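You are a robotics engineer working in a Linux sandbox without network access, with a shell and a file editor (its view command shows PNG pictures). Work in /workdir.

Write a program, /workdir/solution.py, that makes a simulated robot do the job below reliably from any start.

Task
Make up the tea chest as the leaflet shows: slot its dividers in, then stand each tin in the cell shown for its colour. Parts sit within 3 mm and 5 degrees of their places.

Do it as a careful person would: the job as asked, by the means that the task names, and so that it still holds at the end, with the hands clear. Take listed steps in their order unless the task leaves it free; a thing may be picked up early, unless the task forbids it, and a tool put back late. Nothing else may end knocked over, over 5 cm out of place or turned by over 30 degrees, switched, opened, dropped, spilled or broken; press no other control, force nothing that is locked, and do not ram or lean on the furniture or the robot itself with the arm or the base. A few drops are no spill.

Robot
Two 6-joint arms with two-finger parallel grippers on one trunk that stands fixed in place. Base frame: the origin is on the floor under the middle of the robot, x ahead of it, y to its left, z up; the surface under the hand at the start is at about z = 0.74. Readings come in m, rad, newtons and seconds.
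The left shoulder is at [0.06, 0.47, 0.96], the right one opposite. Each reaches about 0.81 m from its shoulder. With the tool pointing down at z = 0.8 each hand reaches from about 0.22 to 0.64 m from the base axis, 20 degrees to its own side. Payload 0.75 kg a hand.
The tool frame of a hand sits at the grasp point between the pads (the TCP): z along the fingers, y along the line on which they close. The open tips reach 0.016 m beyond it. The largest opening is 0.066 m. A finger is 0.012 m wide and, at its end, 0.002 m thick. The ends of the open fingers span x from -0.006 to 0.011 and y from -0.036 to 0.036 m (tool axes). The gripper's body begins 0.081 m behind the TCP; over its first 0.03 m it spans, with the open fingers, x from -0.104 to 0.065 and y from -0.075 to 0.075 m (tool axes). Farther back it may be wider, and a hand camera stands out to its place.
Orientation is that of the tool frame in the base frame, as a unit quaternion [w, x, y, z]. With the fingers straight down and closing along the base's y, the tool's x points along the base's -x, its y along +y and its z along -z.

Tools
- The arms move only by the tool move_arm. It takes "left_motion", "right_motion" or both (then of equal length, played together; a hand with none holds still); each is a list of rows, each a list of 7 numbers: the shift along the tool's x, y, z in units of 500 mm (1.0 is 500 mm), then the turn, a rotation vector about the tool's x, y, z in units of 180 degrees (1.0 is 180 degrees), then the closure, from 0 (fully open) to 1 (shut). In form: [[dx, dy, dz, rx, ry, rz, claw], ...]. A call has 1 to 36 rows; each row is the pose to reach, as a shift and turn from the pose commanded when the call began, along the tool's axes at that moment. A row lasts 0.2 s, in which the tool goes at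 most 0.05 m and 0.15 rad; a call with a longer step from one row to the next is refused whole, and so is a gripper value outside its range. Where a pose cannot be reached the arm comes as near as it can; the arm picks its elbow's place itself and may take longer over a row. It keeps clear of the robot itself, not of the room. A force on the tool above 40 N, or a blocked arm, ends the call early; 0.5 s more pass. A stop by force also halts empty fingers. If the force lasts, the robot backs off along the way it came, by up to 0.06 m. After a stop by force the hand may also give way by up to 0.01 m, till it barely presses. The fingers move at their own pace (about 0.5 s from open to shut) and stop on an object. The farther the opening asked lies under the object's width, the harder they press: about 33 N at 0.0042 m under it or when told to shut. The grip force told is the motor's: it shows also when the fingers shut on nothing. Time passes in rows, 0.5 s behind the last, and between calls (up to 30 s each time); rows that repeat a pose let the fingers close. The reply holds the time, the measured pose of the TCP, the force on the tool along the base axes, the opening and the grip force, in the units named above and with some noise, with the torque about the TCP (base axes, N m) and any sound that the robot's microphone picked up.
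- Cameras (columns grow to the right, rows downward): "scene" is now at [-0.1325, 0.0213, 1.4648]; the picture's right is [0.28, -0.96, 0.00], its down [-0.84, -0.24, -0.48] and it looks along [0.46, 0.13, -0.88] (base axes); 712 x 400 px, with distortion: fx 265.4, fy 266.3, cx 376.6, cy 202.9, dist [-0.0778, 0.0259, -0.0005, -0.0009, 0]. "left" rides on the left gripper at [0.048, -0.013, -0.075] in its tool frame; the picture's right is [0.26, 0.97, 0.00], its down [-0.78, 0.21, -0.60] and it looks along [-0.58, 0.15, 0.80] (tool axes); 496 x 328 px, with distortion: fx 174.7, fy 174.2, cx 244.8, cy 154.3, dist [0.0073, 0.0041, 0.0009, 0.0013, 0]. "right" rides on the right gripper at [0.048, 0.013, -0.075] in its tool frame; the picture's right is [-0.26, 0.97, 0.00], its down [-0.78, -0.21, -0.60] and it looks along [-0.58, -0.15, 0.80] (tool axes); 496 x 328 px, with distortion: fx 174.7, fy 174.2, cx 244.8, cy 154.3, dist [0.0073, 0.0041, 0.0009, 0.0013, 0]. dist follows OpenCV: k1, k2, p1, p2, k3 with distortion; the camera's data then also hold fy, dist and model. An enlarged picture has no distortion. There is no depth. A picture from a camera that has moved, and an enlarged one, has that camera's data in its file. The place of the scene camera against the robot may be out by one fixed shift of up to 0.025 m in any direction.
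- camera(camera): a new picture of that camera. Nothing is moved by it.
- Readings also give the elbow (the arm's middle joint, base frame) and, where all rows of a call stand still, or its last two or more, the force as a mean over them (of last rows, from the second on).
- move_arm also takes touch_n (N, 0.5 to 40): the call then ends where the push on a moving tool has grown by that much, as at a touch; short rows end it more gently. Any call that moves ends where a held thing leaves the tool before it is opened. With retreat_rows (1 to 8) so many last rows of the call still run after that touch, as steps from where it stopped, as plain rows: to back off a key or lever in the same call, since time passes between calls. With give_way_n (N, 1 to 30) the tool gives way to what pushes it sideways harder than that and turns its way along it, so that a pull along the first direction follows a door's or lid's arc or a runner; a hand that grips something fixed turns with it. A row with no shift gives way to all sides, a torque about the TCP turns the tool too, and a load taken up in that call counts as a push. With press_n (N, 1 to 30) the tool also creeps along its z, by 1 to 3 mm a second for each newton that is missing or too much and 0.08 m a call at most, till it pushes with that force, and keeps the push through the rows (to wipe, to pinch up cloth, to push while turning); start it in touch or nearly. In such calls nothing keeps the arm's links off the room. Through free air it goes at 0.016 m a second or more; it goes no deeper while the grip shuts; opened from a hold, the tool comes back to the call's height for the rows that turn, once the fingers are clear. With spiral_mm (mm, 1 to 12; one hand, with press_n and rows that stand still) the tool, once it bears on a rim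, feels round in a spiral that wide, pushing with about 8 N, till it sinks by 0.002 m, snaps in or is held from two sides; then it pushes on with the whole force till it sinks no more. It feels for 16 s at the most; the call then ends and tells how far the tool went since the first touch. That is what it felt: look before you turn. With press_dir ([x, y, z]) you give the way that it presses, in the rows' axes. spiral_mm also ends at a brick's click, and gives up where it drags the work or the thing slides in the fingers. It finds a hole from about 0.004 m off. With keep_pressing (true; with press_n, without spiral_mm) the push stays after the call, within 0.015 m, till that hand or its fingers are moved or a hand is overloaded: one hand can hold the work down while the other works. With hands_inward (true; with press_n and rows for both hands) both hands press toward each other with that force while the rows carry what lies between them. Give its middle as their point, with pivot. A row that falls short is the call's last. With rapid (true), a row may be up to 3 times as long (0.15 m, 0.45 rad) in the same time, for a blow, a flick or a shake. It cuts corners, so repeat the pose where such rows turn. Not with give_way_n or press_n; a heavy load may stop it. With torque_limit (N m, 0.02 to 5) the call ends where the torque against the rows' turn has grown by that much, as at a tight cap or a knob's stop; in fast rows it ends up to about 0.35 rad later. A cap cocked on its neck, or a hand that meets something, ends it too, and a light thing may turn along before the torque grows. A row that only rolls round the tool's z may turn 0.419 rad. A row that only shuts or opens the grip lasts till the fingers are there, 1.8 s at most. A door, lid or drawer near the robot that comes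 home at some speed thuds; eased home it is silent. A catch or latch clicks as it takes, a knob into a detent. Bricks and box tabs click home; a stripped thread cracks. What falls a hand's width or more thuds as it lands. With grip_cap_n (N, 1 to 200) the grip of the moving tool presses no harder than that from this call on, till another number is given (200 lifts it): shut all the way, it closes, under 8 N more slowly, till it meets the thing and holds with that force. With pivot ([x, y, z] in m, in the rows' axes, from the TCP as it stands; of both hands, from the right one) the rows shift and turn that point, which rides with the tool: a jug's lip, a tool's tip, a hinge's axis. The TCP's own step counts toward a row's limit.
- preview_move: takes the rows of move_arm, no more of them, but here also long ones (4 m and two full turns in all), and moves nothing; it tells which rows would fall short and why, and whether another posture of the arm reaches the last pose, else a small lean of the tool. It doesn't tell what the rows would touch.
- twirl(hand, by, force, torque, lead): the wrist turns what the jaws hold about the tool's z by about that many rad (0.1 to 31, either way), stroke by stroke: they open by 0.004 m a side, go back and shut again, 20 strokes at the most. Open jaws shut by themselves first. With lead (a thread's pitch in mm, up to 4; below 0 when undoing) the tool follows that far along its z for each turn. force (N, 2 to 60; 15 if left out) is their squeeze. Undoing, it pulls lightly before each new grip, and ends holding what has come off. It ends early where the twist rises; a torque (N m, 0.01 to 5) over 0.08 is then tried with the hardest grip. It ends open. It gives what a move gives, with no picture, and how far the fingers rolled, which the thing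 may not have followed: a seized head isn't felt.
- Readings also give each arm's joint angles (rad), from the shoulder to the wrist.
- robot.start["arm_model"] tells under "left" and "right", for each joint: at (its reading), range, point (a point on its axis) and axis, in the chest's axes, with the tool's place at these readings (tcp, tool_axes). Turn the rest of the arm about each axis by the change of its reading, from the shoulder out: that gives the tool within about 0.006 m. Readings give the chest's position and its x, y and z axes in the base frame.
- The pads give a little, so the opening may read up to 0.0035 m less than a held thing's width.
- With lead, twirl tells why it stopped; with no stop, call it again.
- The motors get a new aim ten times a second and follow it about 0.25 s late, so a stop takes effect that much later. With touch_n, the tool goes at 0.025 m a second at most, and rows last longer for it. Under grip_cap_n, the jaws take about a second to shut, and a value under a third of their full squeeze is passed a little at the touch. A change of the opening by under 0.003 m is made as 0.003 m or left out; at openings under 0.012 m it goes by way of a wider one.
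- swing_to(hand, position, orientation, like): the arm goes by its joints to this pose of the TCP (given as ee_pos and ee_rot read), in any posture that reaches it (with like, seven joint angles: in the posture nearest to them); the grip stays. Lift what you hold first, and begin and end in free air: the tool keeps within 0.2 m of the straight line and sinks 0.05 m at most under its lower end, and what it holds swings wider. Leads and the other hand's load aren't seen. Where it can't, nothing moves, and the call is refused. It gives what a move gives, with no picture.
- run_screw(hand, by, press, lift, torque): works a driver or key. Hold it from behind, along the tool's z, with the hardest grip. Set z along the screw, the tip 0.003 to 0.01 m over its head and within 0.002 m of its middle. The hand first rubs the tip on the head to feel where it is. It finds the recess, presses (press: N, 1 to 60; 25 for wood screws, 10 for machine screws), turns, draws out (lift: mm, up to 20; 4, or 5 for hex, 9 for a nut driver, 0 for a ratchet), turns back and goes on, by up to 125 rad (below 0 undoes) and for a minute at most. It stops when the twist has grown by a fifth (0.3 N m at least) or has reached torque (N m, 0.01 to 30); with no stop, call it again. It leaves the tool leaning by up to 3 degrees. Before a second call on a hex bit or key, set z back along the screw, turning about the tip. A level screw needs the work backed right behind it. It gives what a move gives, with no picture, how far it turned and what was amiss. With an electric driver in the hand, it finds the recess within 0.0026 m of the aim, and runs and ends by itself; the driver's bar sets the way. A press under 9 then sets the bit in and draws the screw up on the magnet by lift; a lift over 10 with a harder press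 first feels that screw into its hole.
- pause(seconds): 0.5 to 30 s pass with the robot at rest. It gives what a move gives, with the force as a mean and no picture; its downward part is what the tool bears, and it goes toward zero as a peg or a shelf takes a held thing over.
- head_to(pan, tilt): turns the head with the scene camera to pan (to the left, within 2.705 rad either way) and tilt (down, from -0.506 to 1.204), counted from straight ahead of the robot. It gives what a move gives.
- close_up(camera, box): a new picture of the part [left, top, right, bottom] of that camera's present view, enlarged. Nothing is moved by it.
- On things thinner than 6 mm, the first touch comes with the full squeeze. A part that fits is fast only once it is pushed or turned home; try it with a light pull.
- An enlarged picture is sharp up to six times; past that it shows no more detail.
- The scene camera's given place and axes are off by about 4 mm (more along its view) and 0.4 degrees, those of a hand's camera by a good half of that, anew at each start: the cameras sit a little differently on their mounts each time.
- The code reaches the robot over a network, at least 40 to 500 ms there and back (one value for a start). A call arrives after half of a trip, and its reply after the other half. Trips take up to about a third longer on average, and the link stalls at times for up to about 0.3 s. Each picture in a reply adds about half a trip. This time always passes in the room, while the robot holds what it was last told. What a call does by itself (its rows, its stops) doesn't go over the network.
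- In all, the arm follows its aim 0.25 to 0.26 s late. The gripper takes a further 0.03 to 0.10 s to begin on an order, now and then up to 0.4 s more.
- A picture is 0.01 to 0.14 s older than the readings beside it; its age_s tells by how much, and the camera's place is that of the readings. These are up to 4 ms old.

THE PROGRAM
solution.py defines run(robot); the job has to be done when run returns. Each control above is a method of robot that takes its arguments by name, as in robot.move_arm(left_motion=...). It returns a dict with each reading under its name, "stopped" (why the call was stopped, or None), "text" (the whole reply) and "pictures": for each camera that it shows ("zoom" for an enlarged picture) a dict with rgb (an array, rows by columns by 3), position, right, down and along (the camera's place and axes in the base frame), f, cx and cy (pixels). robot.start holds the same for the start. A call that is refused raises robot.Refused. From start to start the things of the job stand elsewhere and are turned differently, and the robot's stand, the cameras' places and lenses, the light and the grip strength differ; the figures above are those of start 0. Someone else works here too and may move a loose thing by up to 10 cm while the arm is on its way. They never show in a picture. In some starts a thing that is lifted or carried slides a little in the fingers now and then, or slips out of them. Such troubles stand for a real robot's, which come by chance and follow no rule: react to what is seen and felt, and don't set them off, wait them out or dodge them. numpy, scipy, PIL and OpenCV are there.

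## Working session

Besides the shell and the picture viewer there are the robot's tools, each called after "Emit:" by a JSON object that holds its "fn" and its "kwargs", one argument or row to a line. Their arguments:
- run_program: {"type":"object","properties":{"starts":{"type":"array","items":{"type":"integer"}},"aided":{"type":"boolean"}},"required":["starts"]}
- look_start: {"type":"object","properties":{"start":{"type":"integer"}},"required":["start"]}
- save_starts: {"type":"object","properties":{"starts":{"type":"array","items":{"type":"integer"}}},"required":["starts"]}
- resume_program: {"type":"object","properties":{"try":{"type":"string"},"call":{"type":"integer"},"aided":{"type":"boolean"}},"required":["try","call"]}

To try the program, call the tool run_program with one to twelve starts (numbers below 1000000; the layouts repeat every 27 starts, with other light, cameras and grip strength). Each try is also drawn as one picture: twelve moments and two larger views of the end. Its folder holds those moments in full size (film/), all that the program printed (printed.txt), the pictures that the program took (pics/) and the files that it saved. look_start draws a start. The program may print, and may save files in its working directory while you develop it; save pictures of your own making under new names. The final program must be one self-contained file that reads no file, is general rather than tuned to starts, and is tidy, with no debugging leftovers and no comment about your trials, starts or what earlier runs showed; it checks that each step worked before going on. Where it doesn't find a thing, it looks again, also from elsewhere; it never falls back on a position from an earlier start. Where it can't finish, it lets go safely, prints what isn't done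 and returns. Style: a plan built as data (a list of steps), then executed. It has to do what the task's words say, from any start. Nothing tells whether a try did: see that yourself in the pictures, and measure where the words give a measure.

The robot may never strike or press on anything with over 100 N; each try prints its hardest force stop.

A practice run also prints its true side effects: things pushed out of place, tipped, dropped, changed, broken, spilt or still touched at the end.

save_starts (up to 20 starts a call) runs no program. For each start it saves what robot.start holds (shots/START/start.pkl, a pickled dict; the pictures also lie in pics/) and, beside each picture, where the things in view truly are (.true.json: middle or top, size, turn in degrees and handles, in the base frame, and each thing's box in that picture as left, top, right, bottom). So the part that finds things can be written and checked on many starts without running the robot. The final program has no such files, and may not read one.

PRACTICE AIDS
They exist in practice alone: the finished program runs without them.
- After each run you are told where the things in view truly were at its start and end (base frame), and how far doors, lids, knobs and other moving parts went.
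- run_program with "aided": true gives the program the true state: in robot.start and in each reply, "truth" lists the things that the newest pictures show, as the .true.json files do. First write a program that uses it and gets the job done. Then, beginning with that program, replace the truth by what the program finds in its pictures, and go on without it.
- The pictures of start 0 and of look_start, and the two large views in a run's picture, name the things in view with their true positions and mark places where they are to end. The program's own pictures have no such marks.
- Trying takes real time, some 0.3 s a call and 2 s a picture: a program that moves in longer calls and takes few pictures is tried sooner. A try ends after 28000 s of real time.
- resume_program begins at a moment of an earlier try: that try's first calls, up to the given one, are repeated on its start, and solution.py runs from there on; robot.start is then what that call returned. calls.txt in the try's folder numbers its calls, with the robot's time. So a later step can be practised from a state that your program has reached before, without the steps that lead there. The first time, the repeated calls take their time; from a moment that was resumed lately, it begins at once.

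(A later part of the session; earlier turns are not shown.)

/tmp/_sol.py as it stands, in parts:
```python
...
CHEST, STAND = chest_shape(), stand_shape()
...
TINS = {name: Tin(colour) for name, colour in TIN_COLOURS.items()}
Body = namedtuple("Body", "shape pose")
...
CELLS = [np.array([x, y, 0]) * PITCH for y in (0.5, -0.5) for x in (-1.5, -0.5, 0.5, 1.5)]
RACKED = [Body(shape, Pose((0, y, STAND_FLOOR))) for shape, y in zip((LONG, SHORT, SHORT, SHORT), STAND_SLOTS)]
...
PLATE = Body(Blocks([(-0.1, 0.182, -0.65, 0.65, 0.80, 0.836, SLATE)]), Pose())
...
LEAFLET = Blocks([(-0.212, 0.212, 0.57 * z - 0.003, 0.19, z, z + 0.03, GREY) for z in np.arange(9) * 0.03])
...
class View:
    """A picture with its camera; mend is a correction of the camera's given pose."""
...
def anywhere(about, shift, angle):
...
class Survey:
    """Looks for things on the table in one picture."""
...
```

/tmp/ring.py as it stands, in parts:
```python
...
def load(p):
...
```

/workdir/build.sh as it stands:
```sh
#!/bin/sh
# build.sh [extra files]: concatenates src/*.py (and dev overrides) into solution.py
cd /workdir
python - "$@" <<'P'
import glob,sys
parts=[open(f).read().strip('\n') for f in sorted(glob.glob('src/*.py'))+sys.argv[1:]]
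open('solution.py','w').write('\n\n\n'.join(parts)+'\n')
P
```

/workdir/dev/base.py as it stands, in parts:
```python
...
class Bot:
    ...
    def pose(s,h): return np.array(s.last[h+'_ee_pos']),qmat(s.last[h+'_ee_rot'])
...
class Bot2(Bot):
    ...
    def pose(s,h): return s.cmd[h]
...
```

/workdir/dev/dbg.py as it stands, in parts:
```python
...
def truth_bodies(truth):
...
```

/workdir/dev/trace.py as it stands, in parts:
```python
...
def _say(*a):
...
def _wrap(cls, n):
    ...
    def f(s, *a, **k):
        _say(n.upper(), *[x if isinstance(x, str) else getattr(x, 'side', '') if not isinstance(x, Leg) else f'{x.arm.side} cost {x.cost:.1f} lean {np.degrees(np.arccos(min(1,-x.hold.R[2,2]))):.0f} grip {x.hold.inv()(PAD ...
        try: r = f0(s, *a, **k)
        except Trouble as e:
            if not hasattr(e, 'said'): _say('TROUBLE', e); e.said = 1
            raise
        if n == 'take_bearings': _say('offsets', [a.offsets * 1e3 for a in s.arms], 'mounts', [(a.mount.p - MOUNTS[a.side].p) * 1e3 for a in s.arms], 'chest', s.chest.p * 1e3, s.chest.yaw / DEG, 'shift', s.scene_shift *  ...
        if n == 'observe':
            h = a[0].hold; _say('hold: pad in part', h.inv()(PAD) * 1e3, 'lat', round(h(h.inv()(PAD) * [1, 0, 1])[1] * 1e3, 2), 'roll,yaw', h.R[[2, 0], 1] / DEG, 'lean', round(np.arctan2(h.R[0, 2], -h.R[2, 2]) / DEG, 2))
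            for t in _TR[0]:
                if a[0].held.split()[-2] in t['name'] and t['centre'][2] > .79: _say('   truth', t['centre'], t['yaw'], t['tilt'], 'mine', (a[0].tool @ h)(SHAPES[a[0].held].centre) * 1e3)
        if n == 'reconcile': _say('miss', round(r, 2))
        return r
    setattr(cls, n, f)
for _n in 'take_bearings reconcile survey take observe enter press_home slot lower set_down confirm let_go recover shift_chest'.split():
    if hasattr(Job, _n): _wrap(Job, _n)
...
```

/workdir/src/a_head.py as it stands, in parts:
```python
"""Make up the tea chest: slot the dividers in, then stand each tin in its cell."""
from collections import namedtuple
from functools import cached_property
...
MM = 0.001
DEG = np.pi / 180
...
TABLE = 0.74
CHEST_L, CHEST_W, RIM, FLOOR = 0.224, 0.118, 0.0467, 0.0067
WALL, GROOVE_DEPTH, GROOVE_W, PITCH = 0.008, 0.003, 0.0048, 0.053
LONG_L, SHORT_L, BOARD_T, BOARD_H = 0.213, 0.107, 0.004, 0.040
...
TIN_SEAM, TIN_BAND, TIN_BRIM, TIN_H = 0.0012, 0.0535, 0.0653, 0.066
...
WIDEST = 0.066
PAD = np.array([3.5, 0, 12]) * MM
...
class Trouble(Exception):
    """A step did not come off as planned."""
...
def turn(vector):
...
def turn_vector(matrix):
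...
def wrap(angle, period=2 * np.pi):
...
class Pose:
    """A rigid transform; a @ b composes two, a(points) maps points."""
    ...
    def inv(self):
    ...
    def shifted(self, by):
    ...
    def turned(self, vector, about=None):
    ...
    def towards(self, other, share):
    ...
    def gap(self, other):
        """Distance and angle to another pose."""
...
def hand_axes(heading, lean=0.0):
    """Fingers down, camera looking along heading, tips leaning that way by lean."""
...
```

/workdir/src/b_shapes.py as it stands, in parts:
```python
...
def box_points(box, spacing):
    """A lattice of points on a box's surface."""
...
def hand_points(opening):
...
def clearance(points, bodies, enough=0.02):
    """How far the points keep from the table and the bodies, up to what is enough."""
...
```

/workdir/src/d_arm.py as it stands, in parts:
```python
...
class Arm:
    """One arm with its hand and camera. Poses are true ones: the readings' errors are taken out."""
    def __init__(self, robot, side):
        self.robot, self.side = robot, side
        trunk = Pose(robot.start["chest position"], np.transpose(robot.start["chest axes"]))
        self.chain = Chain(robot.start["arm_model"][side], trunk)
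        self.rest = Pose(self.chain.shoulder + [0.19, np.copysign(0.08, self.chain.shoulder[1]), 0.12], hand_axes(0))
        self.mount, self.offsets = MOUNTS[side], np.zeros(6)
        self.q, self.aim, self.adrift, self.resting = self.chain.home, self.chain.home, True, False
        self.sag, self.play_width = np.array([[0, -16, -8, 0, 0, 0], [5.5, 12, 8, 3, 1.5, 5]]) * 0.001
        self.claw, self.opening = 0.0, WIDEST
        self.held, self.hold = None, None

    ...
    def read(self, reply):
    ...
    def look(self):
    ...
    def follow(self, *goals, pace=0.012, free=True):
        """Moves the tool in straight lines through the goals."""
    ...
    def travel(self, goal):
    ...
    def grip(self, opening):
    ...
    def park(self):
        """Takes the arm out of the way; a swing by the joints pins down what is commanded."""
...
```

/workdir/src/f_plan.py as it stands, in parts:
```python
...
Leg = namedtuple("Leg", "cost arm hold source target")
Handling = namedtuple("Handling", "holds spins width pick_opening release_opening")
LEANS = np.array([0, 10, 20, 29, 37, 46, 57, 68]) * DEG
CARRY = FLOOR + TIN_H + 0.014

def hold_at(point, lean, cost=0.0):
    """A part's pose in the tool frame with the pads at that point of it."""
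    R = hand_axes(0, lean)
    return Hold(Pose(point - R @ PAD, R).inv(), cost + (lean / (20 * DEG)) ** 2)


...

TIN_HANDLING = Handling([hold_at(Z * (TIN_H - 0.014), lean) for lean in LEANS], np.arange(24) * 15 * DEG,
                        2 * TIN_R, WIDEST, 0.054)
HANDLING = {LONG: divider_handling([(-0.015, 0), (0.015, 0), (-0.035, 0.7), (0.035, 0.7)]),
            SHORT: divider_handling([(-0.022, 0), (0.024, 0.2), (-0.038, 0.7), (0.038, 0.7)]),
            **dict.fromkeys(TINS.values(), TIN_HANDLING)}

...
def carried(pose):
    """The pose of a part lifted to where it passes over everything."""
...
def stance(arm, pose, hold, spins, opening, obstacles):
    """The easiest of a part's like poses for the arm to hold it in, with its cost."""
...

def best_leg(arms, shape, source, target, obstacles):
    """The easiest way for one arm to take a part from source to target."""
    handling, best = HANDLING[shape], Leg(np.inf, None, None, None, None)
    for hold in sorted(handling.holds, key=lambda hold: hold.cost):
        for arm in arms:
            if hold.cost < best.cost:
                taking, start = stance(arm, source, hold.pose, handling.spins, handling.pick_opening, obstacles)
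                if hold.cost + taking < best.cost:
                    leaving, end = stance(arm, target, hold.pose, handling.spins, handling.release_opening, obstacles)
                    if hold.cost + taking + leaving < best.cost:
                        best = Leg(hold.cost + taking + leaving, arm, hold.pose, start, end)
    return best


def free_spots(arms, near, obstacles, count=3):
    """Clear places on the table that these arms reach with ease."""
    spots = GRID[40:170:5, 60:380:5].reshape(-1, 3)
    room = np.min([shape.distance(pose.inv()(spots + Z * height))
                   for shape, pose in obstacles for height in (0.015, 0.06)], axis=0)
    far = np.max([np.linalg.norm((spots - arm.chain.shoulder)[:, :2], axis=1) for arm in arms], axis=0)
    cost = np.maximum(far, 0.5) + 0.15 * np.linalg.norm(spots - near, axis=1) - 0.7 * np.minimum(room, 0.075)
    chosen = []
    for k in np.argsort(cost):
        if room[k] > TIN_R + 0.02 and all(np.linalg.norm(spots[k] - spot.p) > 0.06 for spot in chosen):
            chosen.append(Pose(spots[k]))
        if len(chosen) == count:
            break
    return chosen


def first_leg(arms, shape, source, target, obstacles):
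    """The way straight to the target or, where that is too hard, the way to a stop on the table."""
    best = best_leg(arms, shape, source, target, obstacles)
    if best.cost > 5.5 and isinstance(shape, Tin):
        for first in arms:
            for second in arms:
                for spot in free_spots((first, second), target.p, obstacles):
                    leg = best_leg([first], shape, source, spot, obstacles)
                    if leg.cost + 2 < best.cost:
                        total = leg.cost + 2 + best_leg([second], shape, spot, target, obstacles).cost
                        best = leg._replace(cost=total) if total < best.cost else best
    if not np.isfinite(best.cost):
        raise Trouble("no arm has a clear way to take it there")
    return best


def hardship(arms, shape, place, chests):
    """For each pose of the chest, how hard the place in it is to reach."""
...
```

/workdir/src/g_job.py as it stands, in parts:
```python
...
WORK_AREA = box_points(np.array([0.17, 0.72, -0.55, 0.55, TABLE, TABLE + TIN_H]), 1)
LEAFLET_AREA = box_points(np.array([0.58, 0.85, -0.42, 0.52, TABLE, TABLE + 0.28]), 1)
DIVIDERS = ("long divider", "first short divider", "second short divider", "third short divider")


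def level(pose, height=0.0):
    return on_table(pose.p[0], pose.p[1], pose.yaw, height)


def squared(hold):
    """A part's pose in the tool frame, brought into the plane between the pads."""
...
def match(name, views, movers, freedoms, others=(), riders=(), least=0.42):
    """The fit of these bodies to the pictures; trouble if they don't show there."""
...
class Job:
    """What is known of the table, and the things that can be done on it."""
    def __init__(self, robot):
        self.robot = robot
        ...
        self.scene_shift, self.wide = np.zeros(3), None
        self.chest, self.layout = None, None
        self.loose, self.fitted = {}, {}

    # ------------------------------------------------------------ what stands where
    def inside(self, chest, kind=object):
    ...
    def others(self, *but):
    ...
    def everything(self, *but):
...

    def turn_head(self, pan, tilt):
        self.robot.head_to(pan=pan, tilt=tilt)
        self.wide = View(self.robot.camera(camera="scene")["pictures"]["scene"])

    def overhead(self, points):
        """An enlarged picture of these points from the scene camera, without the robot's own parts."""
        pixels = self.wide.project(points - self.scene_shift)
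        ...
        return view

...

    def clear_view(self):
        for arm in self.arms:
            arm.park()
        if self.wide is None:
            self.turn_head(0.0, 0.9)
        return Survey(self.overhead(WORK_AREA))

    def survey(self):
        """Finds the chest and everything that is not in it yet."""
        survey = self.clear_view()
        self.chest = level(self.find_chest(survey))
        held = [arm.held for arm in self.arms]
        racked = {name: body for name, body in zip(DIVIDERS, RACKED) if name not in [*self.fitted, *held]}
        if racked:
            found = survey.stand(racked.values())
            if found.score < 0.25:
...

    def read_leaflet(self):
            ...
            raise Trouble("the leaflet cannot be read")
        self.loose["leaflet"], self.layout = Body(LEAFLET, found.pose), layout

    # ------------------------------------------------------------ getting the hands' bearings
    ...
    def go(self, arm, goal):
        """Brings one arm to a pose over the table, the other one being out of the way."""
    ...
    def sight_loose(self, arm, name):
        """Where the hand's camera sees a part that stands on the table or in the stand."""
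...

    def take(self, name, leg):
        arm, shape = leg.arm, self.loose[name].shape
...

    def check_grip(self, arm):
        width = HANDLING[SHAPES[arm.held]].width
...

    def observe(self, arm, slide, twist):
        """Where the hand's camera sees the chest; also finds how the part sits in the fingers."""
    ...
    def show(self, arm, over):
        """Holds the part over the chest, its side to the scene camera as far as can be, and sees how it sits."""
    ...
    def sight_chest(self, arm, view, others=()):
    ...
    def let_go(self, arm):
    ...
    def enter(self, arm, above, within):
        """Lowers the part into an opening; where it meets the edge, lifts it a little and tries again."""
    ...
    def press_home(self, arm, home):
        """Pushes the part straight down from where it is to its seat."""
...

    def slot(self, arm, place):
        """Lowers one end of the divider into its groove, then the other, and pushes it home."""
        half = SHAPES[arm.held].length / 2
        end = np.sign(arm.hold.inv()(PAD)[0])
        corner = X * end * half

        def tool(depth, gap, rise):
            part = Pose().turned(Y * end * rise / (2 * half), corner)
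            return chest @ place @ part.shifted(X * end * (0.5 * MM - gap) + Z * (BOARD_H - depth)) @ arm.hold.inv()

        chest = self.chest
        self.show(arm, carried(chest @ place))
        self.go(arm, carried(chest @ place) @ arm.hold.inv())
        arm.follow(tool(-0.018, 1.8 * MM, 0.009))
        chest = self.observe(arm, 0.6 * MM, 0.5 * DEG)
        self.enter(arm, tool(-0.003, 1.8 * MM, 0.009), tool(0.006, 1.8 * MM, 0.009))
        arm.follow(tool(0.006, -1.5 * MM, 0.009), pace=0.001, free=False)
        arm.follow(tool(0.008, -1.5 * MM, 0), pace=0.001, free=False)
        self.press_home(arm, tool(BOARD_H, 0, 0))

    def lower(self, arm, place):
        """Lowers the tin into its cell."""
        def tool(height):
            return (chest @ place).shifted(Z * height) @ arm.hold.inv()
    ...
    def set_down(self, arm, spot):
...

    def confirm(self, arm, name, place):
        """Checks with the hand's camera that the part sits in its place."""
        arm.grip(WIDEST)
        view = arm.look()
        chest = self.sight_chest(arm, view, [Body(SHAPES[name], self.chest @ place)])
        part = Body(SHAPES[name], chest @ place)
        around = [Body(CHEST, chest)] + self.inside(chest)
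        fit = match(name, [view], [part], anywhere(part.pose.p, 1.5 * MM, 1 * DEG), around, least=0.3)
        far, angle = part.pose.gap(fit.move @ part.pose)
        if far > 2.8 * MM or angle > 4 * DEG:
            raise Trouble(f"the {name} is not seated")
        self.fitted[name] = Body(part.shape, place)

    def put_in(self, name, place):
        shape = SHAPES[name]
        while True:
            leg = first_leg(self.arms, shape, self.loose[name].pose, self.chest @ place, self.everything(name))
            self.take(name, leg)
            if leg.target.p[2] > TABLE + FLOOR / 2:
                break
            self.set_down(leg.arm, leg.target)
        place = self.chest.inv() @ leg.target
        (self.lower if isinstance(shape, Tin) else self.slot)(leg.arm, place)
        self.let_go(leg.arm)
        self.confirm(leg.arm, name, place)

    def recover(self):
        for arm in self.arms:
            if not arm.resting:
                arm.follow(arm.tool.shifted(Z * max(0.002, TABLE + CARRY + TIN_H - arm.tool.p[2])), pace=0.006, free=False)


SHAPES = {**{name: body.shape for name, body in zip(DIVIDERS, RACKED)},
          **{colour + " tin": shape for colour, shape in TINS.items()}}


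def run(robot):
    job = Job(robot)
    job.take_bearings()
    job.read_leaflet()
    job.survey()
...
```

```bash
cd /workdir && python - <<'E'
def sub(f,a,b,n=1):
    s=open(f).read(); assert s.count(a)>=1,(f,a); open(f,'w').write(s.replace(a,b,n))
def cut(f,a,b,new):
    s=open(f).read(); i=s.index(a); j=s.index(b,i) if b else len(s); open(f,'w').write(s[:i]+new+s[j:])
P='src/f_plan.py'; G='src/g_job.py'
sub(P,'''def hold_at(point, lean, cost=0.0):
    """A part's pose in the tool frame with the pads at that point of it."""
    R = hand_axes(0, lean)''','''def hold_at(point, lean, cost=0.0, heading=0.0):
    """A part's pose in the tool frame with the pads at that point of it."""
    R = hand_axes(heading, lean)''')
sub(P,'''TIN_HANDLING = Handling(''','''def chest_handling():
    x, y, z = (CHEST_L - WALL) / 2, (CHEST_W - WALL) / 2, RIM - 0.011
    walls = [((k * PITCH, side * y, z), 0, abs(k) / 2) for k in (-1.5, -0.5, 0.5, 1.5) for side in (-1, 1)]
    walls += [((side * x, k * PITCH, z), np.pi / 2, 1) for k in (-0.5, 0.5) for side in (-1, 1)]
    holds = [hold_at(np.array(point), lean, cost, heading + back)
             for point, heading, cost in walls for back in (0, np.pi) for lean in LEANS[:3]]
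    return Handling(holds, (0,), WALL + MM, 0.028, 0.024)


TIN_HANDLING = Handling(''')
sub(P,'''            **dict.fromkeys(TINS.values(), TIN_HANDLING)}''','''            CHEST: chest_handling(), **dict.fromkeys(TINS.values(), TIN_HANDLING)}''')
sub(P,'''    if not np.isfinite(best.cost):
        raise Trouble("no arm has a clear way to take it there")
''','')
open(P,'a').write('''

def chest_shift(arms, chest, tasks, contents, obstacles):
    """A short way to draw the chest to where all tasks (arms, shape, place) are within easy reach."""
    steps = np.arange(-8, 9) * 0.014
    moves = np.stack(np.meshgrid(steps, steps, np.arange(-6, 7) * 8 * DEG), -1).reshape(-1, 3)
    chests = [chest.turned(Z * angle).shifted((dx, dy, 0)) for dx, dy, angle in moves]
    far, angle = np.hypot(moves[:, 0], moves[:, 1]), np.abs(moves[:, 2])
    cost = far / 0.015 + angle / (12 * DEG) + 4 * (far > 0.045) + 4 * (angle > 25 * DEG)
    for hands, shape, place in tasks:
        hard = hardship(hands, shape, place, chests)
        cost += 0.2 * hard + 3 * np.maximum(hard - (4 if isinstance(shape, Tin) else 2), 0)
    staying = cost[len(cost) // 2]
    shell = np.vstack([box_points(np.array([-CHEST_L, CHEST_L, -CHEST_W, CHEST_W, z, z]) / 2, 0.008) for z in (0.03, 0.08)])
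    room = min(0.012, clearance(chest(shell), obstacles) - MM)
    for k in np.argsort(cost)[:600]:
        way = [chest.towards(chests[k], share) for share in np.linspace(0.15, 1, 7)]
        if cost[k] < staying and all(clearance(pose(shell), obstacles) > room for pose in way):
            leg = best_leg(arms, CHEST, chest, chests[k], obstacles, contents)
            if leg.arm and all(clearance((pose @ leg.hold.inv())(hand_points(WALL)), obstacles) > 0.004 for pose in way):
                return leg
    return None
''')
cut(P,'def best_leg(','def free_spots','''def best_leg(arms, shape, source, target, obstacles, contents=()):
    """The easiest way for one arm to take a part, with its contents, from source to target."""
    handling, best = HANDLING[shape], Leg(np.inf, None, None, None, None)
    for hold in sorted(handling.holds, key=lambda hold: hold.cost):
        if contents and clearance((source @ hold.pose.inv())(hand_points(handling.pick_opening)), contents) < 0.003:
            continue
        for arm in arms:
            if hold.cost < best.cost:
                taking, start = stance(arm, source, hold.pose, handling.spins, handling.pick_opening, obstacles)
                if hold.cost + taking < best.cost:
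                    leaving, end = stance(arm, target, hold.pose, handling.spins, handling.release_opening, obstacles)
                    if hold.cost + taking + leaving < best.cost:
                        best = Leg(hold.cost + taking + leaving, arm, hold.pose, start, end)
    return best


''')

sub(G,'''        self.loose, self.fitted = {}, {}
''','''        self.loose, self.fitted, self.places = {}, {}, dict(zip(DIVIDERS, DIVIDER_PLACES))
        self.head, self.slottings = None, Counter()
''')
sub('src/a_head.py','import namedtuple','import Counter, namedtuple')
sub(G,'''"third short divider")
''','''"third short divider")
DIVIDER_PLACES = [Pose(Z * FLOOR)] + [Pose((x, 0, FLOOR), turn(Z * np.pi / 2)) for x in (-PITCH, 0, PITCH)]
SHAPES = {"chest": CHEST, **{name: body.shape for name, body in zip(DIVIDERS, RACKED)},
          **{colour + " tin": shape for colour, shape in TINS.items()}}
AHEAD = (0.0, 0.9)
''')
cut(G,'    def turn_head(','    def overhead','''    def turn_head(self, pan, tilt):
        if self.head != (pan, tilt):
            self.robot.head_to(pan=pan, tilt=tilt)
            self.head, self.wide = (pan, tilt), View(self.robot.camera(camera="scene")["pictures"]["scene"])

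''')
cut(G,'    def clear_view(','    def survey','''    def clear_view(self):
        for arm in self.arms:
            if arm.held:
                arm.travel(arm.lifted)
            else:
                arm.park()
        self.turn_head(*AHEAD)
        return Survey(self.overhead(WORK_AREA))

''')
sub(G,'''        held = [arm.held for arm in self.arms]
''','''        held = [arm.held for arm in self.arms]
        if any(held):
            return
''')
sub(G,'''        self.loose["leaflet"], self.layout = Body(LEAFLET, found.pose), layout
''','''        self.loose["leaflet"] = Body(LEAFLET, found.pose)
        self.places.update({colour + " tin": Pose(cell + Z * FLOOR) for colour, cell in zip(layout, CELLS)})
''')
sub(G,'self.chest, self.layout = None, None','self.chest = None')
cut(G,'    def take(self','    def check_grip','''    def close_on(self, arm, name, part, hold):
        """Brings the fingers down round a part and shuts them."""
        opening, goal = HANDLING[SHAPES[name]].pick_opening, part @ hold.inv()
        if opening < WIDEST:
            arm.grip(opening)
        arm.follow(goal.shifted(Z * 0.035), goal.shifted(Z * 0.02), pace=0.01)
        arm.follow(goal.shifted(Z * 0.006), pace=0.005)
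        arm.follow(goal, pace=0.003)
        if arm.tool.gap(goal)[0] > 0.006:
            raise Trouble(f"the fingers did not get round the {name}")
        arm.grip(0.0)
        arm.held, arm.hold = name, arm.tool.inv() @ part
        self.check_grip(arm)

    def hover(self, leg):
        leg.arm.claw = 0.0
        self.go(leg.arm, carried(leg.source).shifted(Z * -0.025) @ leg.hold.inv())

    def take(self, name, leg):
        arm = leg.arm
        self.loose[name] = Body(SHAPES[name], leg.source)
        self.hover(leg)
        self.close_on(arm, name, self.sight_loose(arm, name), leg.hold)
        del self.loose[name]
        arm.hold = squared(arm.hold)
        arm.lifted = arm.tool.shifted(Z * (TABLE + CARRY - (arm.tool @ arm.hold).p[2]))
        arm.follow(arm.tool.shifted(Z * 0.02), pace=0.004, free=False)
        arm.follow(arm.lifted)
        self.check_grip(arm)

    def shift_chest(self):
        """Draws the chest along the table to where the places still empty can be reached."""
        tasks = []
        for name, place in self.places.items():
            if name not in self.fitted:
                shape, source = self.loose[name]
                hands = [arm for arm in self.arms if name not in DIVIDERS or
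                         hardship([arm], shape, Pose(), [source])[0] < 3]
                tasks.append((hands or self.arms, shape, place))
        if all(hardship(*task, [self.chest])[0] < (6 if isinstance(task[1], Tin) else 3.5) for task in tasks):
            return
        leg = chest_shift(self.arms, self.chest, tasks, self.inside(self.chest), self.others())
        if leg:
            self.hover(leg)
            chest = self.sight_chest(leg.arm, leg.arm.look())
            try:
                self.close_on(leg.arm, "chest", chest, leg.hold)
                leg.arm.follow(leg.target @ self.chest.inv() @ leg.arm.tool, pace=0.004, free=False)
            finally:
                leg.arm.held = "chest"
                self.let_go(leg.arm)
            self.chest = leg.target
            self.survey()

''')
cut(G,'    def slot(self','    def lower','''    def slot(self, arm, place):
        """Lowers one end of the divider into its groove, then the other, and pushes it home."""
        half = SHAPES[arm.held].length / 2
        end = np.sign(arm.hold.inv()(PAD)[0])
        corner = X * end * half
        askew = (0, 0, 1.5, -1.5, 0, 3, -3)[self.slottings[arm.held] % 7] * MM
        self.slottings[arm.held] += 1

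        def tool(depth, gap, rise):
            part = Pose().turned((Y * end * rise + Z * askew) / (2 * half), corner)
            return chest @ place @ part.shifted(X * end * (0.5 * MM - gap) + Z * (BOARD_H - depth)) @ arm.hold.inv()

        chest = self.chest
        self.show(arm, carried(chest @ place))
        self.go(arm, carried(chest @ place) @ arm.hold.inv())
        arm.follow(tool(-0.018, 1.8 * MM, 0.009))
        chest = self.observe(arm, 0.6 * MM, 0.5 * DEG)
        self.enter(arm, tool(-0.003, 1.8 * MM, 0.009), tool(0.006, 1.8 * MM, 0.009))
        arm.follow(tool(0.006, -1.5 * MM, 0.009), pace=0.001, free=False)
        arm.follow(tool(0.008, -1.5 * MM, 0), pace=0.001, free=False)
        self.press_home(arm, tool(BOARD_H, 0, 0))

''')
cut(G,'    def confirm(',None,'''    def confirm(self, arm, name, place):
        """Checks with the hand's camera that the part sits in its place."""
        arm.grip(WIDEST)
        view = arm.look()
        chest = self.sight_chest(arm, view, [Body(SHAPES[name], self.chest @ place)])
        part = Body(SHAPES[name], chest @ place)
        around = [Body(CHEST, chest)] + self.inside(chest)
        move = match(name, [view], [part], anywhere(part.pose.p, 1.5 * MM, 1 * DEG), around, least=0.3).move
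        off = move(part.pose(part.shape.centre)) - part.pose(part.shape.centre)
        if np.abs(off).max() > 3 * MM or np.linalg.norm(turn_vector(move.R)[:2]) > 4 * DEG:
            raise Trouble(f"the {name} is not seated")
        self.fitted[name] = Body(part.shape, place)

    def fetch(self, name):
        """Picks a part up, by way of a stop on the table where no arm reaches both it and its place."""
        for _ in range(3):
            shape, source = self.loose[name]
            leg = first_leg(self.arms, shape, source, self.chest @ self.places[name], self.everything(name))
            if not leg.arm:
                self.shift_chest()
                continue
            self.take(name, leg)
            if leg.target.p[2] > TABLE + FLOOR / 2:
                return leg.arm
            self.set_down(leg.arm, leg.target)
        raise Trouble(f"no arm has a clear way to bring the {name} to its place")

    def put_in(self, name):
        shape, handling = SHAPES[name], HANDLING[SHAPES[name]]
        arm = next((arm for arm in self.arms if arm.held == name), None) or self.fetch(name)
        target = stance(arm, self.chest @ self.places[name], arm.hold, handling.spins, handling.release_opening,
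                        self.everything())[1]
        if target is None:
            raise Trouble(f"the {name}'s place is out of reach")
        place = self.chest.inv() @ target
        (self.lower if isinstance(shape, Tin) else self.slot)(arm, place)
        self.let_go(arm)
        self.confirm(arm, name, place)

    def lift_hands(self):
        for arm in self.arms:
            if not arm.resting:
                if not arm.held and arm.claw > 1 - 0.012 / WIDEST:
                    arm.grip(min(arm.opening + 0.012, WIDEST))
                rise = max(0.002, TABLE + CARRY + TIN_H - arm.tool.p[2])
                arm.follow(arm.tool.shifted(Z * rise), pace=0.006, free=False)

    def recover(self):
        """Gets the hands clear and, once the table is known, looks at it afresh."""
        self.lift_hands()
        if "leaflet" in self.loose:
            self.survey()


# ---------------------------------------------------------------- the plan

Step = namedtuple("Step", "title action arguments")
TRIES = 6

PREPARATION = [Step("find the chest", Job.take_bearings, ()),
               Step("read the leaflet", Job.read_leaflet, ()),
               Step("find the dividers and the tins", Job.survey, ()),
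               Step("bring the chest within reach", Job.shift_chest, ())]


def assembly(job):
    """The leaflet's steps. Of the tins, those whose cells are hardest to reach go in first."""
    tins = sorted((name for name in job.places if name not in DIVIDERS),
                  key=lambda name: -hardship(job.arms, SHAPES[name], job.places[name], [job.chest])[0])
    return ([Step(f"slot in the {name}", Job.put_in, (name,)) for name in DIVIDERS]
            + [Step(f"stand the {name} in its cell", Job.put_in, (name,)) for name in tins]
            + [Step("look the chest over", Job.clear_view, ())])


def carry_out(job, steps):
    """Does the steps in turn, trying each again after a fresh look; gives those that are left undone."""
    for number, step in enumerate(steps):
        for attempt in range(TRIES):
            try:
                if attempt:
                    job.recover()
                step.action(job, *step.arguments)
                break
            except (Trouble, job.robot.Refused) as trouble:
                reason = trouble
        else:
            print(f"Could not {step.title}: {reason}.")
            return steps[number:]
    return []


def run(robot):
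    job = Job(robot)
    undone = carry_out(job, PREPARATION) or carry_out(job, assembly(job))
    if undone:
        print("Not done: " + "; ".join(step.title for step in undone) + ".")
''')
sub('src/d_arm.py','self.held, self.hold = None, None','self.held, self.hold, self.lifted = None, None, None')
sub('dev/trace.py',"'take_bearings reconcile survey take observe enter press_home slot lower set_down confirm let_go recover shift_chest'","'take_bearings read_leaflet reconcile survey take observe enter press_home slot lower set_down confirm let_go recover shift_chest put_in'")
sub('dev/trace.py',"        if n == 'reconcile'","""        if n == 'survey':
            for t in _TR[0]: _say('   truth', t['name'], t['centre'], t['yaw'], t['tilt'])
            _say('   mine chest', s.chest.p * 1e3, round(s.chest.yaw / DEG, 1), {k: (b.pose.p * 1e3).round().astype(int).tolist() for k, b in s.loose.items()})
        if n == 'reconcile'""")
E
cat > /tmp/t.py <<'E'
import sys,time; sys.path.insert(0,'dev')
from dbg import *
class R: pass
LAY='green yellow red cream blue black orange purple'.split()
for s in map(int,sys.argv[1:]):
    d=pickle.load(open(f'shots/{s}/start.pkl','rb')); r=R(); r.start=d
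    T=[]
    for f in glob.glob(f'shots/{s}/pics/*.true.json'):
        j=json.load(open(f)); T+=j if isinstance(j,list) else j['things']
    for f in glob.glob(f'runs/*_start{s}/log.pkl')[-1:]:
        T+=[t for e in pickle.load(open(f,'rb'))[:7] for t in e[2].get('truth',[])]
    B=truth_bodies({t['name']:t for t in T}.values()); arms=[Arm(r,'left'),Arm(r,'right')]
    st=B['long'].pose@RACKED[0].pose.inv(); C=B['chest'].pose; B={k:v for k,v in B.items() if k in TINS}; B['stand']=Body(STAND,st); B['plate']=PLATE
    for k,b in enumerate(RACKED): B[k]=Body(b.shape,st@b.pose)
    tasks=[([a for a in arms if hardship([a],B[k].shape,Pose(),[B[k].pose])[0]<3],B[k].shape,p) for k,p in enumerate(DIVIDER_PLACES)]+[(arms,TINS[n],Pose(c+Z*FLOOR)) for n,c in zip(LAY,CELLS)]
    t0=time.time(); l=chest_shift(arms,C,tasks,[],list(B.values()))
    print(s,[len(t[0]) for t in tasks[:4]],np.array([hardship(*t,[C])[0] for t in tasks]).round(1))
    if l: print('  ',l.arm.side,round(l.cost,1),l.hold.inv()(PAD)*1e3,(l.target.p-C.p)*1e3,round(wrap(l.target.yaw-C.yaw)/DEG),np.array([hardship(*t,[l.target])[0] for t in tasks]).round(1),round(time.time()-t0))
E
python /tmp/t.py 0 1 7 11 14 6 13
```

```text
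0 [1, 1, 1, 1] [40.7  3.3  2.8  2.4  5.2  2.9  1.3  0.4  3.4  3.   1.7  0.6]
   right 1.6 [79.5 55.  35.7] [-56.  70.   0.] 0 [1.7 0.8 0.5 0.3 2.1 1.7 1.5 0.6 1.  0.6 0.4 0.4] 1
1 [1, 1, 1, 1] [0.3 9.4 0.8 0.  0.  0.1 0.2 0.  0.3 0.5 0.3 0. ]
   right 0.8 [-26.5  55.   35.7] [-14.  14.   0.] 0 [0.1 2.1 0.3 0.  0.  0.1 0.  0.  0.3 0.6 0.1 0. ] 1
7 [1, 1, 1, 1] [1.6 6.3 2.3 0.7 0.3 1.  1.  0.3 1.1 1.8 1.5 0.7]
   left 1.4 [26.5 55.  35.7] [-14.  42.   0.] -8 [0.7 2.  0.7 0.2 0.6 0.9 0.3 0.  1.3 1.6 0.8 0.3] 1
11 [1, 1, 1, 1] [ 2.   1.3  3.7 21.2  1.   1.7  1.1  0.4  0.4  1.   0.3  0. ]
   right 1.1 [ 26.5 -55.   35.7] [-28.  28.   0.] -24 [1.5 0.4 1.  2.  0.8 1.3 0.7 0.1 0.3 0.5 0.4 0. ] 1
14 [1, 1, 1, 2] [1.3 0.7 2.6 0.  0.4 0.2 0.  0.  0.2 0.  0.  0. ]
   right 0.7 [-26.5 -55.   35.7] [-14.  14.   0.] 0 [0.9 0.4 1.7 0.  0.3 0.2 0.  0.  0.  0.  0.  0. ] 1
6 [1, 1, 1, 1] [2.9 1.9 1.3 0.8 1.2 1.4 1.  0.6 1.5 2.8 2.1 1.6]
   left 1.8 [108.   26.5  35.7] [-14.  14.   0.] 0 [1.8 1.4 0.8 0.4 1.2 1.  0.5 0.3 1.5 2.1 1.5 1.2] 1
13 [1, 1, 1, 1] [2.8 0.9 1.5 2.6 0.5 1.1 1.6 2.7 0.5 1.3 2.5 4.1]
   right 1.8 [-79.5 -55.   35.7] [-14.  14.   0.] 0 [1.9 0.5 1.1 1.9 0.3 0.6 1.2 2.  0.6 1.3 2.4 3.4] 1
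```

```bash
cd /workdir && sed -i 's/+ 4 \* (far > 0.045) + 4 \* (angle > 25 \* DEG)/+ 10 * ((far > 0.045) | (angle > 25 * DEG))/' src/f_plan.py && python /tmp/t.py 0 && ./build.sh dev/trace.py && python -c "import ast;ast.parse(open('solution.py').read())" && python -m pyflakes solution.py 2>/dev/null | head
```

```text
0 [1, 1, 1, 1] [40.7  3.3  2.8  2.4  5.2  2.9  1.3  0.4  3.4  3.   1.7  0.6]
   right 1.6 [79.5 55.  35.7] [-28.  28.   0.] -24 [3.  3.5 2.  1.1 3.7 2.3 1.2 0.5 3.2 2.  1.2 0.6] 1
```

Emit:
{"fn": "run_program", "kwargs": {
  "starts": [0,1,3,4],
  "aided": true
}}

```text
start 0: the program ran to its end; ended at 858 s after 399 calls; force stops 0; side effects: none; picture: runs/020_start0/film.png
truly, at the start (base frame, m): bamboo tea chest middle [0.495, -0.028, 0.763], turned -151.0 degrees; long divider middle [0.41, 0.225, 0.766], turned -80.0 degrees; short divider middle [0.304, 0.207, 0.766], turned -80.0 degrees; short divider middle [0.339, 0.213, 0.766], turned -80.0 degrees; short divider middle [0.375, 0.219, 0.766], turned -80.0 degrees; green tea tin middle [0.436, -0.351, 0.773], turned -174.0 degrees; yellow tea tin middle [0.519, -0.306, 0.773], turned -1.0 degrees; red tea tin middle [0.312, -0.043, 0.773], turned 151.0 degrees; cream tea tin middle [0.603, -0.284, 0.773], turned -53.0 degrees; blue tea tin middle [0.278, -0.222, 0.773], turned -49.0 degrees; black tea tin middle [0.371, -0.192, 0.773], turned 81.0 degrees; orange tea tin middle [0.379, -0.269, 0.773], turned -56.0 degrees; purple tea tin middle [0.276, -0.309, 0.773], turned -129.0 degrees; divider stand middle [0.357, 0.216, 0.749], turned -80.0 degrees
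truly, at the end (base frame, m): bamboo tea chest middle [0.476, 0.063, 0.763], turned -152.0 degrees; long divider middle [0.476, 0.062, 0.767], turned 28.0 degrees; short divider middle [0.429, 0.038, 0.767], turned -62.0 degrees; short divider middle [0.476, 0.062, 0.767], turned -62.0 degrees; short divider middle [0.523, 0.087, 0.767], turned -62.0 degrees; green tea tin middle [0.556, 0.076, 0.78], turned -87.0 degrees; yellow tea tin middle [0.509, 0.051, 0.78], turned 116.0 degrees; red tea tin middle [0.466, 0.025, 0.78], turned -166.0 degrees; cream tea tin middle [0.416, 0.003, 0.78], turned -10.0 degrees; blue tea tin middle [0.533, 0.123, 0.78], turned -3.0 degrees; black tea tin middle [0.486, 0.096, 0.78], turned 170.0 degrees; orange tea tin middle [0.369, -0.241, 0.773], turned -49.0 degrees; purple tea tin middle [0.276, -0.309, 0.773], turned -129.0 degrees
Could not stand the orange tin in its cell: the orange tin's place is out of reach.
Not done: stand the orange tin in its cell; stand the purple tin in its cell; look the chest over.

start 1: the program ran to its end; ended at 375 s after 188 calls; force stops 0; side effects: chest cross is still touched; picture: runs/020_start1/film.png
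truly, at the start (base frame, m): bamboo tea chest middle [0.333, -0.002, 0.763], turned 111.0 degrees; long divider middle [0.465, 0.246, 0.766], turned -61.0 degrees; short divider middle [0.371, 0.193, 0.766], turned -61.0 degrees; short divider middle [0.402, 0.211, 0.766], turned -61.0 degrees; short divider middle [0.434, 0.228, 0.766], turned -61.0 degrees; green tea tin middle [0.35, -0.295, 0.773], turned -134.0 degrees; yellow tea tin middle [0.274, -0.168, 0.773], turned 76.0 degrees; red tea tin middle [0.452, -0.414, 0.773], turned 5.0 degrees; cream tea tin middle [0.557, -0.165, 0.773], turned -2.0 degrees; blue tea tin middle [0.476, 0.014, 0.773], turned 158.0 degrees; black tea tin middle [0.258, -0.408, 0.773], turned 33.0 degrees; orange tea tin middle [0.477, -0.175, 0.773], turned 17.0 degrees; purple tea tin middle [0.547, -0.361, 0.773], turned 143.0 degrees; divider stand middle [0.418, 0.22, 0.749], turned -61.0 degrees; leaflet middle [0.73, -0.116, 0.873], turned -90.0 degrees
truly, at the end (base frame, m): bamboo tea chest middle [0.332, 0.018, 0.763], turned 110.0 degrees; long divider middle [0.331, 0.018, 0.767], turned -70.0 degrees; short divider middle [0.37, 0.193, 0.766], turned -61.0 degrees; short divider middle [0.334, 0.016, 0.8], turned -157.0 degrees; short divider middle [0.35, -0.032, 0.767], turned 20.0 degrees; green tea tin middle [0.35, -0.295, 0.773], turned -134.0 degrees; yellow tea tin middle [0.274, -0.168, 0.773], turned 76.0 degrees; red tea tin middle [0.452, -0.414, 0.773], turned 5.0 degrees; cream tea tin middle [0.557, -0.165, 0.773], turned -2.0 degrees; blue tea tin middle [0.476, 0.014, 0.773], turned 158.0 degrees; black tea tin middle [0.258, -0.408, 0.773], turned 33.0 degrees; orange tea tin middle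 [0.477, -0.175, 0.773], turned 17.0 degrees; purple tea tin middle [0.547, -0.361, 0.773], turned 143.0 degrees; divider stand middle [0.417, 0.219, 0.749], turned -61.0 degrees; leaflet middle [0.73, -0.116, 0.873], turned -90.0 degrees
Could not slot in the second short divider: the second short divider sticks on its way down.
Not done: slot in the second short divider; slot in the third short divider; stand the black tin in its cell; stand the blue tin in its cell; stand the yellow tin in its cell; stand the orange tin in its cell; stand the red tin in its cell; stand the green tin in its cell; stand the cream tin in its cell; stand the purple tin in its cell; look the chest over.

start 3: the program ran to its end; ended at 748 s after 346 calls; force stops 0; side effects: none; picture: runs/020_start3/film.png
truly, at the start (base frame, m): bamboo tea chest middle [0.338, 0.09, 0.763], turned 80.0 degrees; long divider middle [0.505, 0.427, 0.766], turned -86.0 degrees; short divider middle [0.398, 0.419, 0.766], turned -86.0 degrees; short divider middle [0.434, 0.422, 0.766], turned -86.0 degrees; short divider middle [0.47, 0.425, 0.766], turned -86.0 degrees; green tea tin middle [0.481, 0.103, 0.773], turned -115.0 degrees; yellow tea tin middle [0.403, -0.371, 0.773], turned 23.0 degrees; red tea tin middle [0.511, -0.109, 0.773], turned -9.0 degrees; cream tea tin middle [0.319, -0.157, 0.773], turned 112.0 degrees; blue tea tin middle [0.504, 0.02, 0.773], turned 94.0 degrees; black tea tin middle [0.427, -0.152, 0.773], turned 51.0 degrees; orange tea tin middle [0.286, -0.347, 0.773], turned -151.0 degrees; purple tea tin middle [0.549, -0.183, 0.773], turned 12.0 degrees; divider stand middle [0.452, 0.423, 0.749], turned -86.0 degrees; leaflet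 middle [0.726, 0.159, 0.873], turned -89.0 degrees
truly, at the end (base frame, m): bamboo tea chest middle [0.336, 0.088, 0.763], turned 79.0 degrees; long divider middle [0.335, 0.088, 0.767], turned -101.0 degrees; short divider middle [0.345, 0.14, 0.767], turned -11.0 degrees; short divider middle [0.335, 0.088, 0.767], turned -11.0 degrees; short divider middle [0.325, 0.036, 0.767], turned -11.0 degrees; green tea tin middle [0.293, 0.014, 0.78], turned -111.0 degrees; yellow tea tin middle [0.303, 0.069, 0.78], turned 42.0 degrees; red tea tin middle [0.313, 0.118, 0.78], turned 25.0 degrees; cream tea tin middle [0.319, -0.157, 0.773], turned 112.0 degrees; blue tea tin middle [0.344, 0.007, 0.78], turned 84.0 degrees; black tea tin middle [0.354, 0.056, 0.78], turned 70.0 degrees; orange tea tin middle [0.286, -0.347, 0.773], turned -151.0 degrees; purple tea tin middle [0.549, -0.183, 0.773], turned 12.0 degrees; black roller middle [0.31, -0.76, 0.752], turned -90.0 degrees; rusty roller middle [0.41, -0.77, 0.752], turned -90.0 degrees
Could not stand the cream tin in its cell: the cream tin is not where it was expected.
Not done: stand the cream tin in its cell; stand the orange tin in its cell; stand the purple tin in its cell; look the chest over.

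start 4: the program ran to its end; ended at 674 s after 325 calls; force stops 0; side effects: none; picture: runs/020_start4/film.png
truly, at the start (base frame, m): bamboo tea chest middle [0.37, 0.0, 0.763], turned 0.0 degrees; long divider middle [0.386, 0.327, 0.766], turned -90.0 degrees; short divider middle [0.278, 0.327, 0.766], turned -90.0 degrees; short divider middle [0.314, 0.327, 0.766], turned -90.0 degrees; short divider middle [0.35, 0.327, 0.766], turned -90.0 degrees; green tea tin middle [0.359, 0.123, 0.773], turned 51.0 degrees; yellow tea tin middle [0.628, -0.209, 0.773], turned -147.0 degrees; red tea tin middle [0.564, 0.033, 0.773], turned -38.0 degrees; cream tea tin middle [0.301, -0.184, 0.773], turned 30.0 degrees; blue tea tin middle [0.625, -0.11, 0.773], turned 95.0 degrees; black tea tin middle [0.455, 0.173, 0.773], turned -114.0 degrees; orange tea tin middle [0.455, -0.154, 0.773], turned 20.0 degrees; purple tea tin middle [0.232, -0.361, 0.773], turned -43.0 degrees; divider stand middle [0.332, 0.327, 0.749], turned -90.0 degrees
truly, at the end (base frame, m): bamboo tea chest middle [0.369, 0.001, 0.763], turned 0.0 degrees; long divider middle [0.369, 0.001, 0.767], turned 0.0 degrees; short divider middle [0.422, 0.001, 0.767], turned -90.0 degrees; short divider middle [0.369, 0.001, 0.767], turned -90.0 degrees; short divider middle [0.316, 0.001, 0.767], turned -90.0 degrees; green tea tin middle [0.29, 0.027, 0.78], turned 51.0 degrees; yellow tea tin middle [0.342, 0.026, 0.78], turned -116.0 degrees; red tea tin middle [0.395, 0.026, 0.78], turned -38.0 degrees; cream tea tin middle [0.448, 0.026, 0.78], turned 45.0 degrees; blue tea tin middle [0.288, -0.027, 0.78], turned 125.0 degrees; black tea tin middle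 [0.342, -0.024, 0.78], turned -129.0 degrees; orange tea tin middle [0.394, -0.027, 0.78], turned 19.0 degrees; purple tea tin middle [0.447, -0.027, 0.78], turned -148.0 degrees; divider stand middle [0.337, 0.327, 0.749], turned -90.0 degrees; black roller middle [0.26, -0.81, 0.752], turned -90.0 degrees; rusty roller middle [0.36, -0.82, 0.752], turned -90.0 degrees
```

```bash
cd /workdir && cat > dev/sum.sh <<'E'
#!/bin/sh
# dev/sum.sh RUNPREFIX : troubles of each try
for d in /workdir/runs/$1*; do echo "== $(basename $d) $(tail -1 $d/trace.txt)"; grep -E "TROUBLE|STOPPED|SOUND|Error|REFUSED" $d/trace.txt | cut -c1-170; done
E
chmod +x dev/sum.sh; dev/sum.sh 020
```

```text
== 020_start0 [399 857s] END real 578
[124 262s] TROUBLE the second short divider sticks on its way down
[384 838s] STOPPED move_arm stopped in row 7 (right hand): the held thing left the tool; the commanded pose is now the measured one
[384 838s] TROUBLE the right arm was stopped: stopped in row 7 (right hand): the held thing left the tool; the commanded pose is now the measured one
[387 843s] TROUBLE the orange tin's place is out of reach
[390 846s] TROUBLE the orange tin's place is out of reach
[393 850s] TROUBLE the orange tin's place is out of reach
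[396 854s] TROUBLE the orange tin's place is out of reach
[399 857s] TROUBLE the orange tin's place is out of reach
== 020_start1 [188 375s] END real 304
[63 128s] TROUBLE the long divider sticks on its way down
[138 258s] TROUBLE the second short divider sticks on its way down
[144 274s] TROUBLE the second short divider is not where it was expected
[150 290s] TROUBLE the second short divider is not where it was expected
[156 307s] TROUBLE the second short divider is not where it was expected
[172 342s] TROUBLE the second short divider sticks on its way down
[188 375s] TROUBLE the second short divider sticks on its way down
== 020_start3 [346 747s] END real 535
[77 165s] TROUBLE the first short divider sticks on its way down
[94 206s] TROUBLE the first short divider sticks on its way down
[110 246s] TROUBLE the first short divider sticks on its way down
[155 345s] TROUBLE the second short divider sticks on its way down
[321 669s] TROUBLE the cream tin is not where it was expected
[326 684s] TROUBLE the cream tin is not where it was expected
[331 700s] TROUBLE the cream tin is not where it was expected
[336 716s] TROUBLE the cream tin is not where it was expected
[341 731s] TROUBLE the cream tin is not where it was expected
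[346 747s] TROUBLE the cream tin is not where it was expected
== 020_start4 [325 673s] END real 449
```

```bash
cd /workdir && grep -n -B14 -A6 "STOPPED" runs/020_start0/trace.txt | cut -c1-210; grep -B6 -A3 "TROUBLE the cream" runs/020_start3/trace.txt | head -12 | cut -c1-210; grep "mine chest" runs/020_start3/trace.txt | tail -1
```

```text
552-[371 804s] LET_GO left
553-[373 808s]     l n6 cont err [ 0.47 -0.08 -3.  ] [0.13 0.22 0.08] dq [-0.7  8.8 -6.7  0.9  2.2  0.2] z 90.9 op 54.2
554-[374 810s]     l n3 free err [ 0.48 -0.18 -2.4 ] [ 0.1  -0.12 -0.26] dq [ 0.4  4.1  0.9 -2.5 -5.7 -3.1] z 118.5 op 54.2
555-[374 810s] CONFIRM left black tin 
556-[376 811s]   fit100 chest v1 sc 0.79 n 247 d [-0.08  0.18  0.05] [-0.11  0.06  0.19] sd [0.19 0.16 0.27 0.18 0.18 0.11]
557-[376 811s]   fit101 black v1 sc 0.66 n 118 d [ 0.87 -1.74 -2.09] [0.17 0.28 0.  ] sd [0.78 0.67 0.51 0.61 0.59 1.  ]
558-[376 811s] PUT_IN orange tin
559-[376 811s] TAKE orange tin right cost 4.2 lean 0 grip [ 0.  0. 52.]
560-[377 822s]     l n24 free err [-3.04 -1.8   6.62] [ 0.36 -1.26 -0.12] dq [ -0.3 -24.4  -5.5   2.7   7.1  -2.1] z 346.6 op 66.0
561-[378 827s]     r n19 free err [ 1.61 -0.9   1.7 ] [ 0.2   0.1  -0.36] dq [-6.3 -1.  -5.4  4.7  5.9 -2.6] z 127.4 op 66.0
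562-[379 827s]   fit102 orange v1 sc 0.62 n 106 d [ 0.68  1.26 -1.81] [ 0.01  0.04 -0.  ] sd [0.35 0.34 0.63 0.29 0.26 0.3 ]
563-[380 830s]     r n5 free err [0.65 0.9  1.65] [-0.02 -0.13  0.16] dq [ 1.8 -1.9 -4.  -1.9  4.2  0.3] z 83.8 op 66.0
564-[381 832s]     r n4 free err [ 0.36 -0.86 -1.19] [-0.03 -0.14 -0.22] dq [-1.5  1.6  2.7 -2.5 -6.   4.1] z 67.0 op 66.0
565-[382 834s]     r n2 free err [-0.32 -0.38 -0.17] [0.16 0.02 0.25] dq [-1.7 -1.2  3.   3.5 -2.9 -8.5] z 62.0 op 66.0
566:[384 838s] STOPPED move_arm stopped in row 7 (right hand): the held thing left the tool; the commanded pose is now the measured one
567-[384 838s] TROUBLE the right arm was stopped: stopped in row 7 (right hand): the held thing left the tool; the commanded pose is now the measured one
568-[384 838s] RECOVER
569-[385 841s]     r n11 cont err [3.17 2.13 8.93] [ 0.67 -0.99  0.1 ] dq [ -0.1 -15.  -11.8   0.9   5.9  -2.3] z 161.6 op 0.0
570-[385 841s] SURVEY
571-[386 843s]     r n1 free err [ 2.73 -0.58  6.6 ] [ 0.61 -0.65 -0.24] dq [ -6.7 -13.7  -5.3   3.5   3.8  -4.2] z 156.3 op 0.0
572-[387 843s]   fit103 chest v1 sc 0.93 n 148 d [1.08 0.19 0.06] [-0.03  0.06  0.74] sd [1.7  0.41 2.37 0.25 0.25 0.21]
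[318 655s]   fit108 red v1 sc 0.74 n 115 d [-1.27  0.27 -0.97] [0.04 0.7  0.  ] sd [0.58 0.64 0.4  0.46 0.46 1.  ]
[318 655s] PUT_IN cream tin
[318 655s] TAKE cream tin left cost 5.4 lean 29 grip [ 0.  0. 52.]
[319 663s]     r n29 free err [-1.18  2.05  3.41] [-0.23 -1.02  0.45] dq [  3.9 -17.    0.3   3.2  -1.3  -3.7] z 343.4 op 66.0
[320 669s]     l n24 free err [ 0.31  0.35 -3.37] [ 0.48 -0.19  0.11] dq [ 1.5  8.1 -6.7 -9.1  4.7  5.6] z 122.5 op 65.6
[321 669s]   fit109 cream v1 sc 0.41 n 133 d [ 0.1  -0.03 -0.63] [-0.1  -0.03  0.  ] sd [0.41 0.53 0.7  0.27 0.27 0.3 ]
[321 669s] TROUBLE the cream tin is not where it was expected
[321 669s] RECOVER
[322 671s]     l n5 cont err [ 0.57  0.83 -6.41] [0.57 0.24 0.07] dq [-1.3 12.  -5.3 -0.2  4.1  0.3] z 146.3 op 65.6
[322 671s] SURVEY
--
[324 677s]    truth rusty roller [0.41, -0.77, 0.752] -90.0 0
[344 740s]    mine chest [332.08  86.9  740.  ] 79.3 {'leaflet': [636, 159, 740], 'stand': [451, 422, 740], 'cream tin': [318, -159, 740], 'orange tin': [285, -348, 740], 'purple tin': [546, -186, 740]}
```

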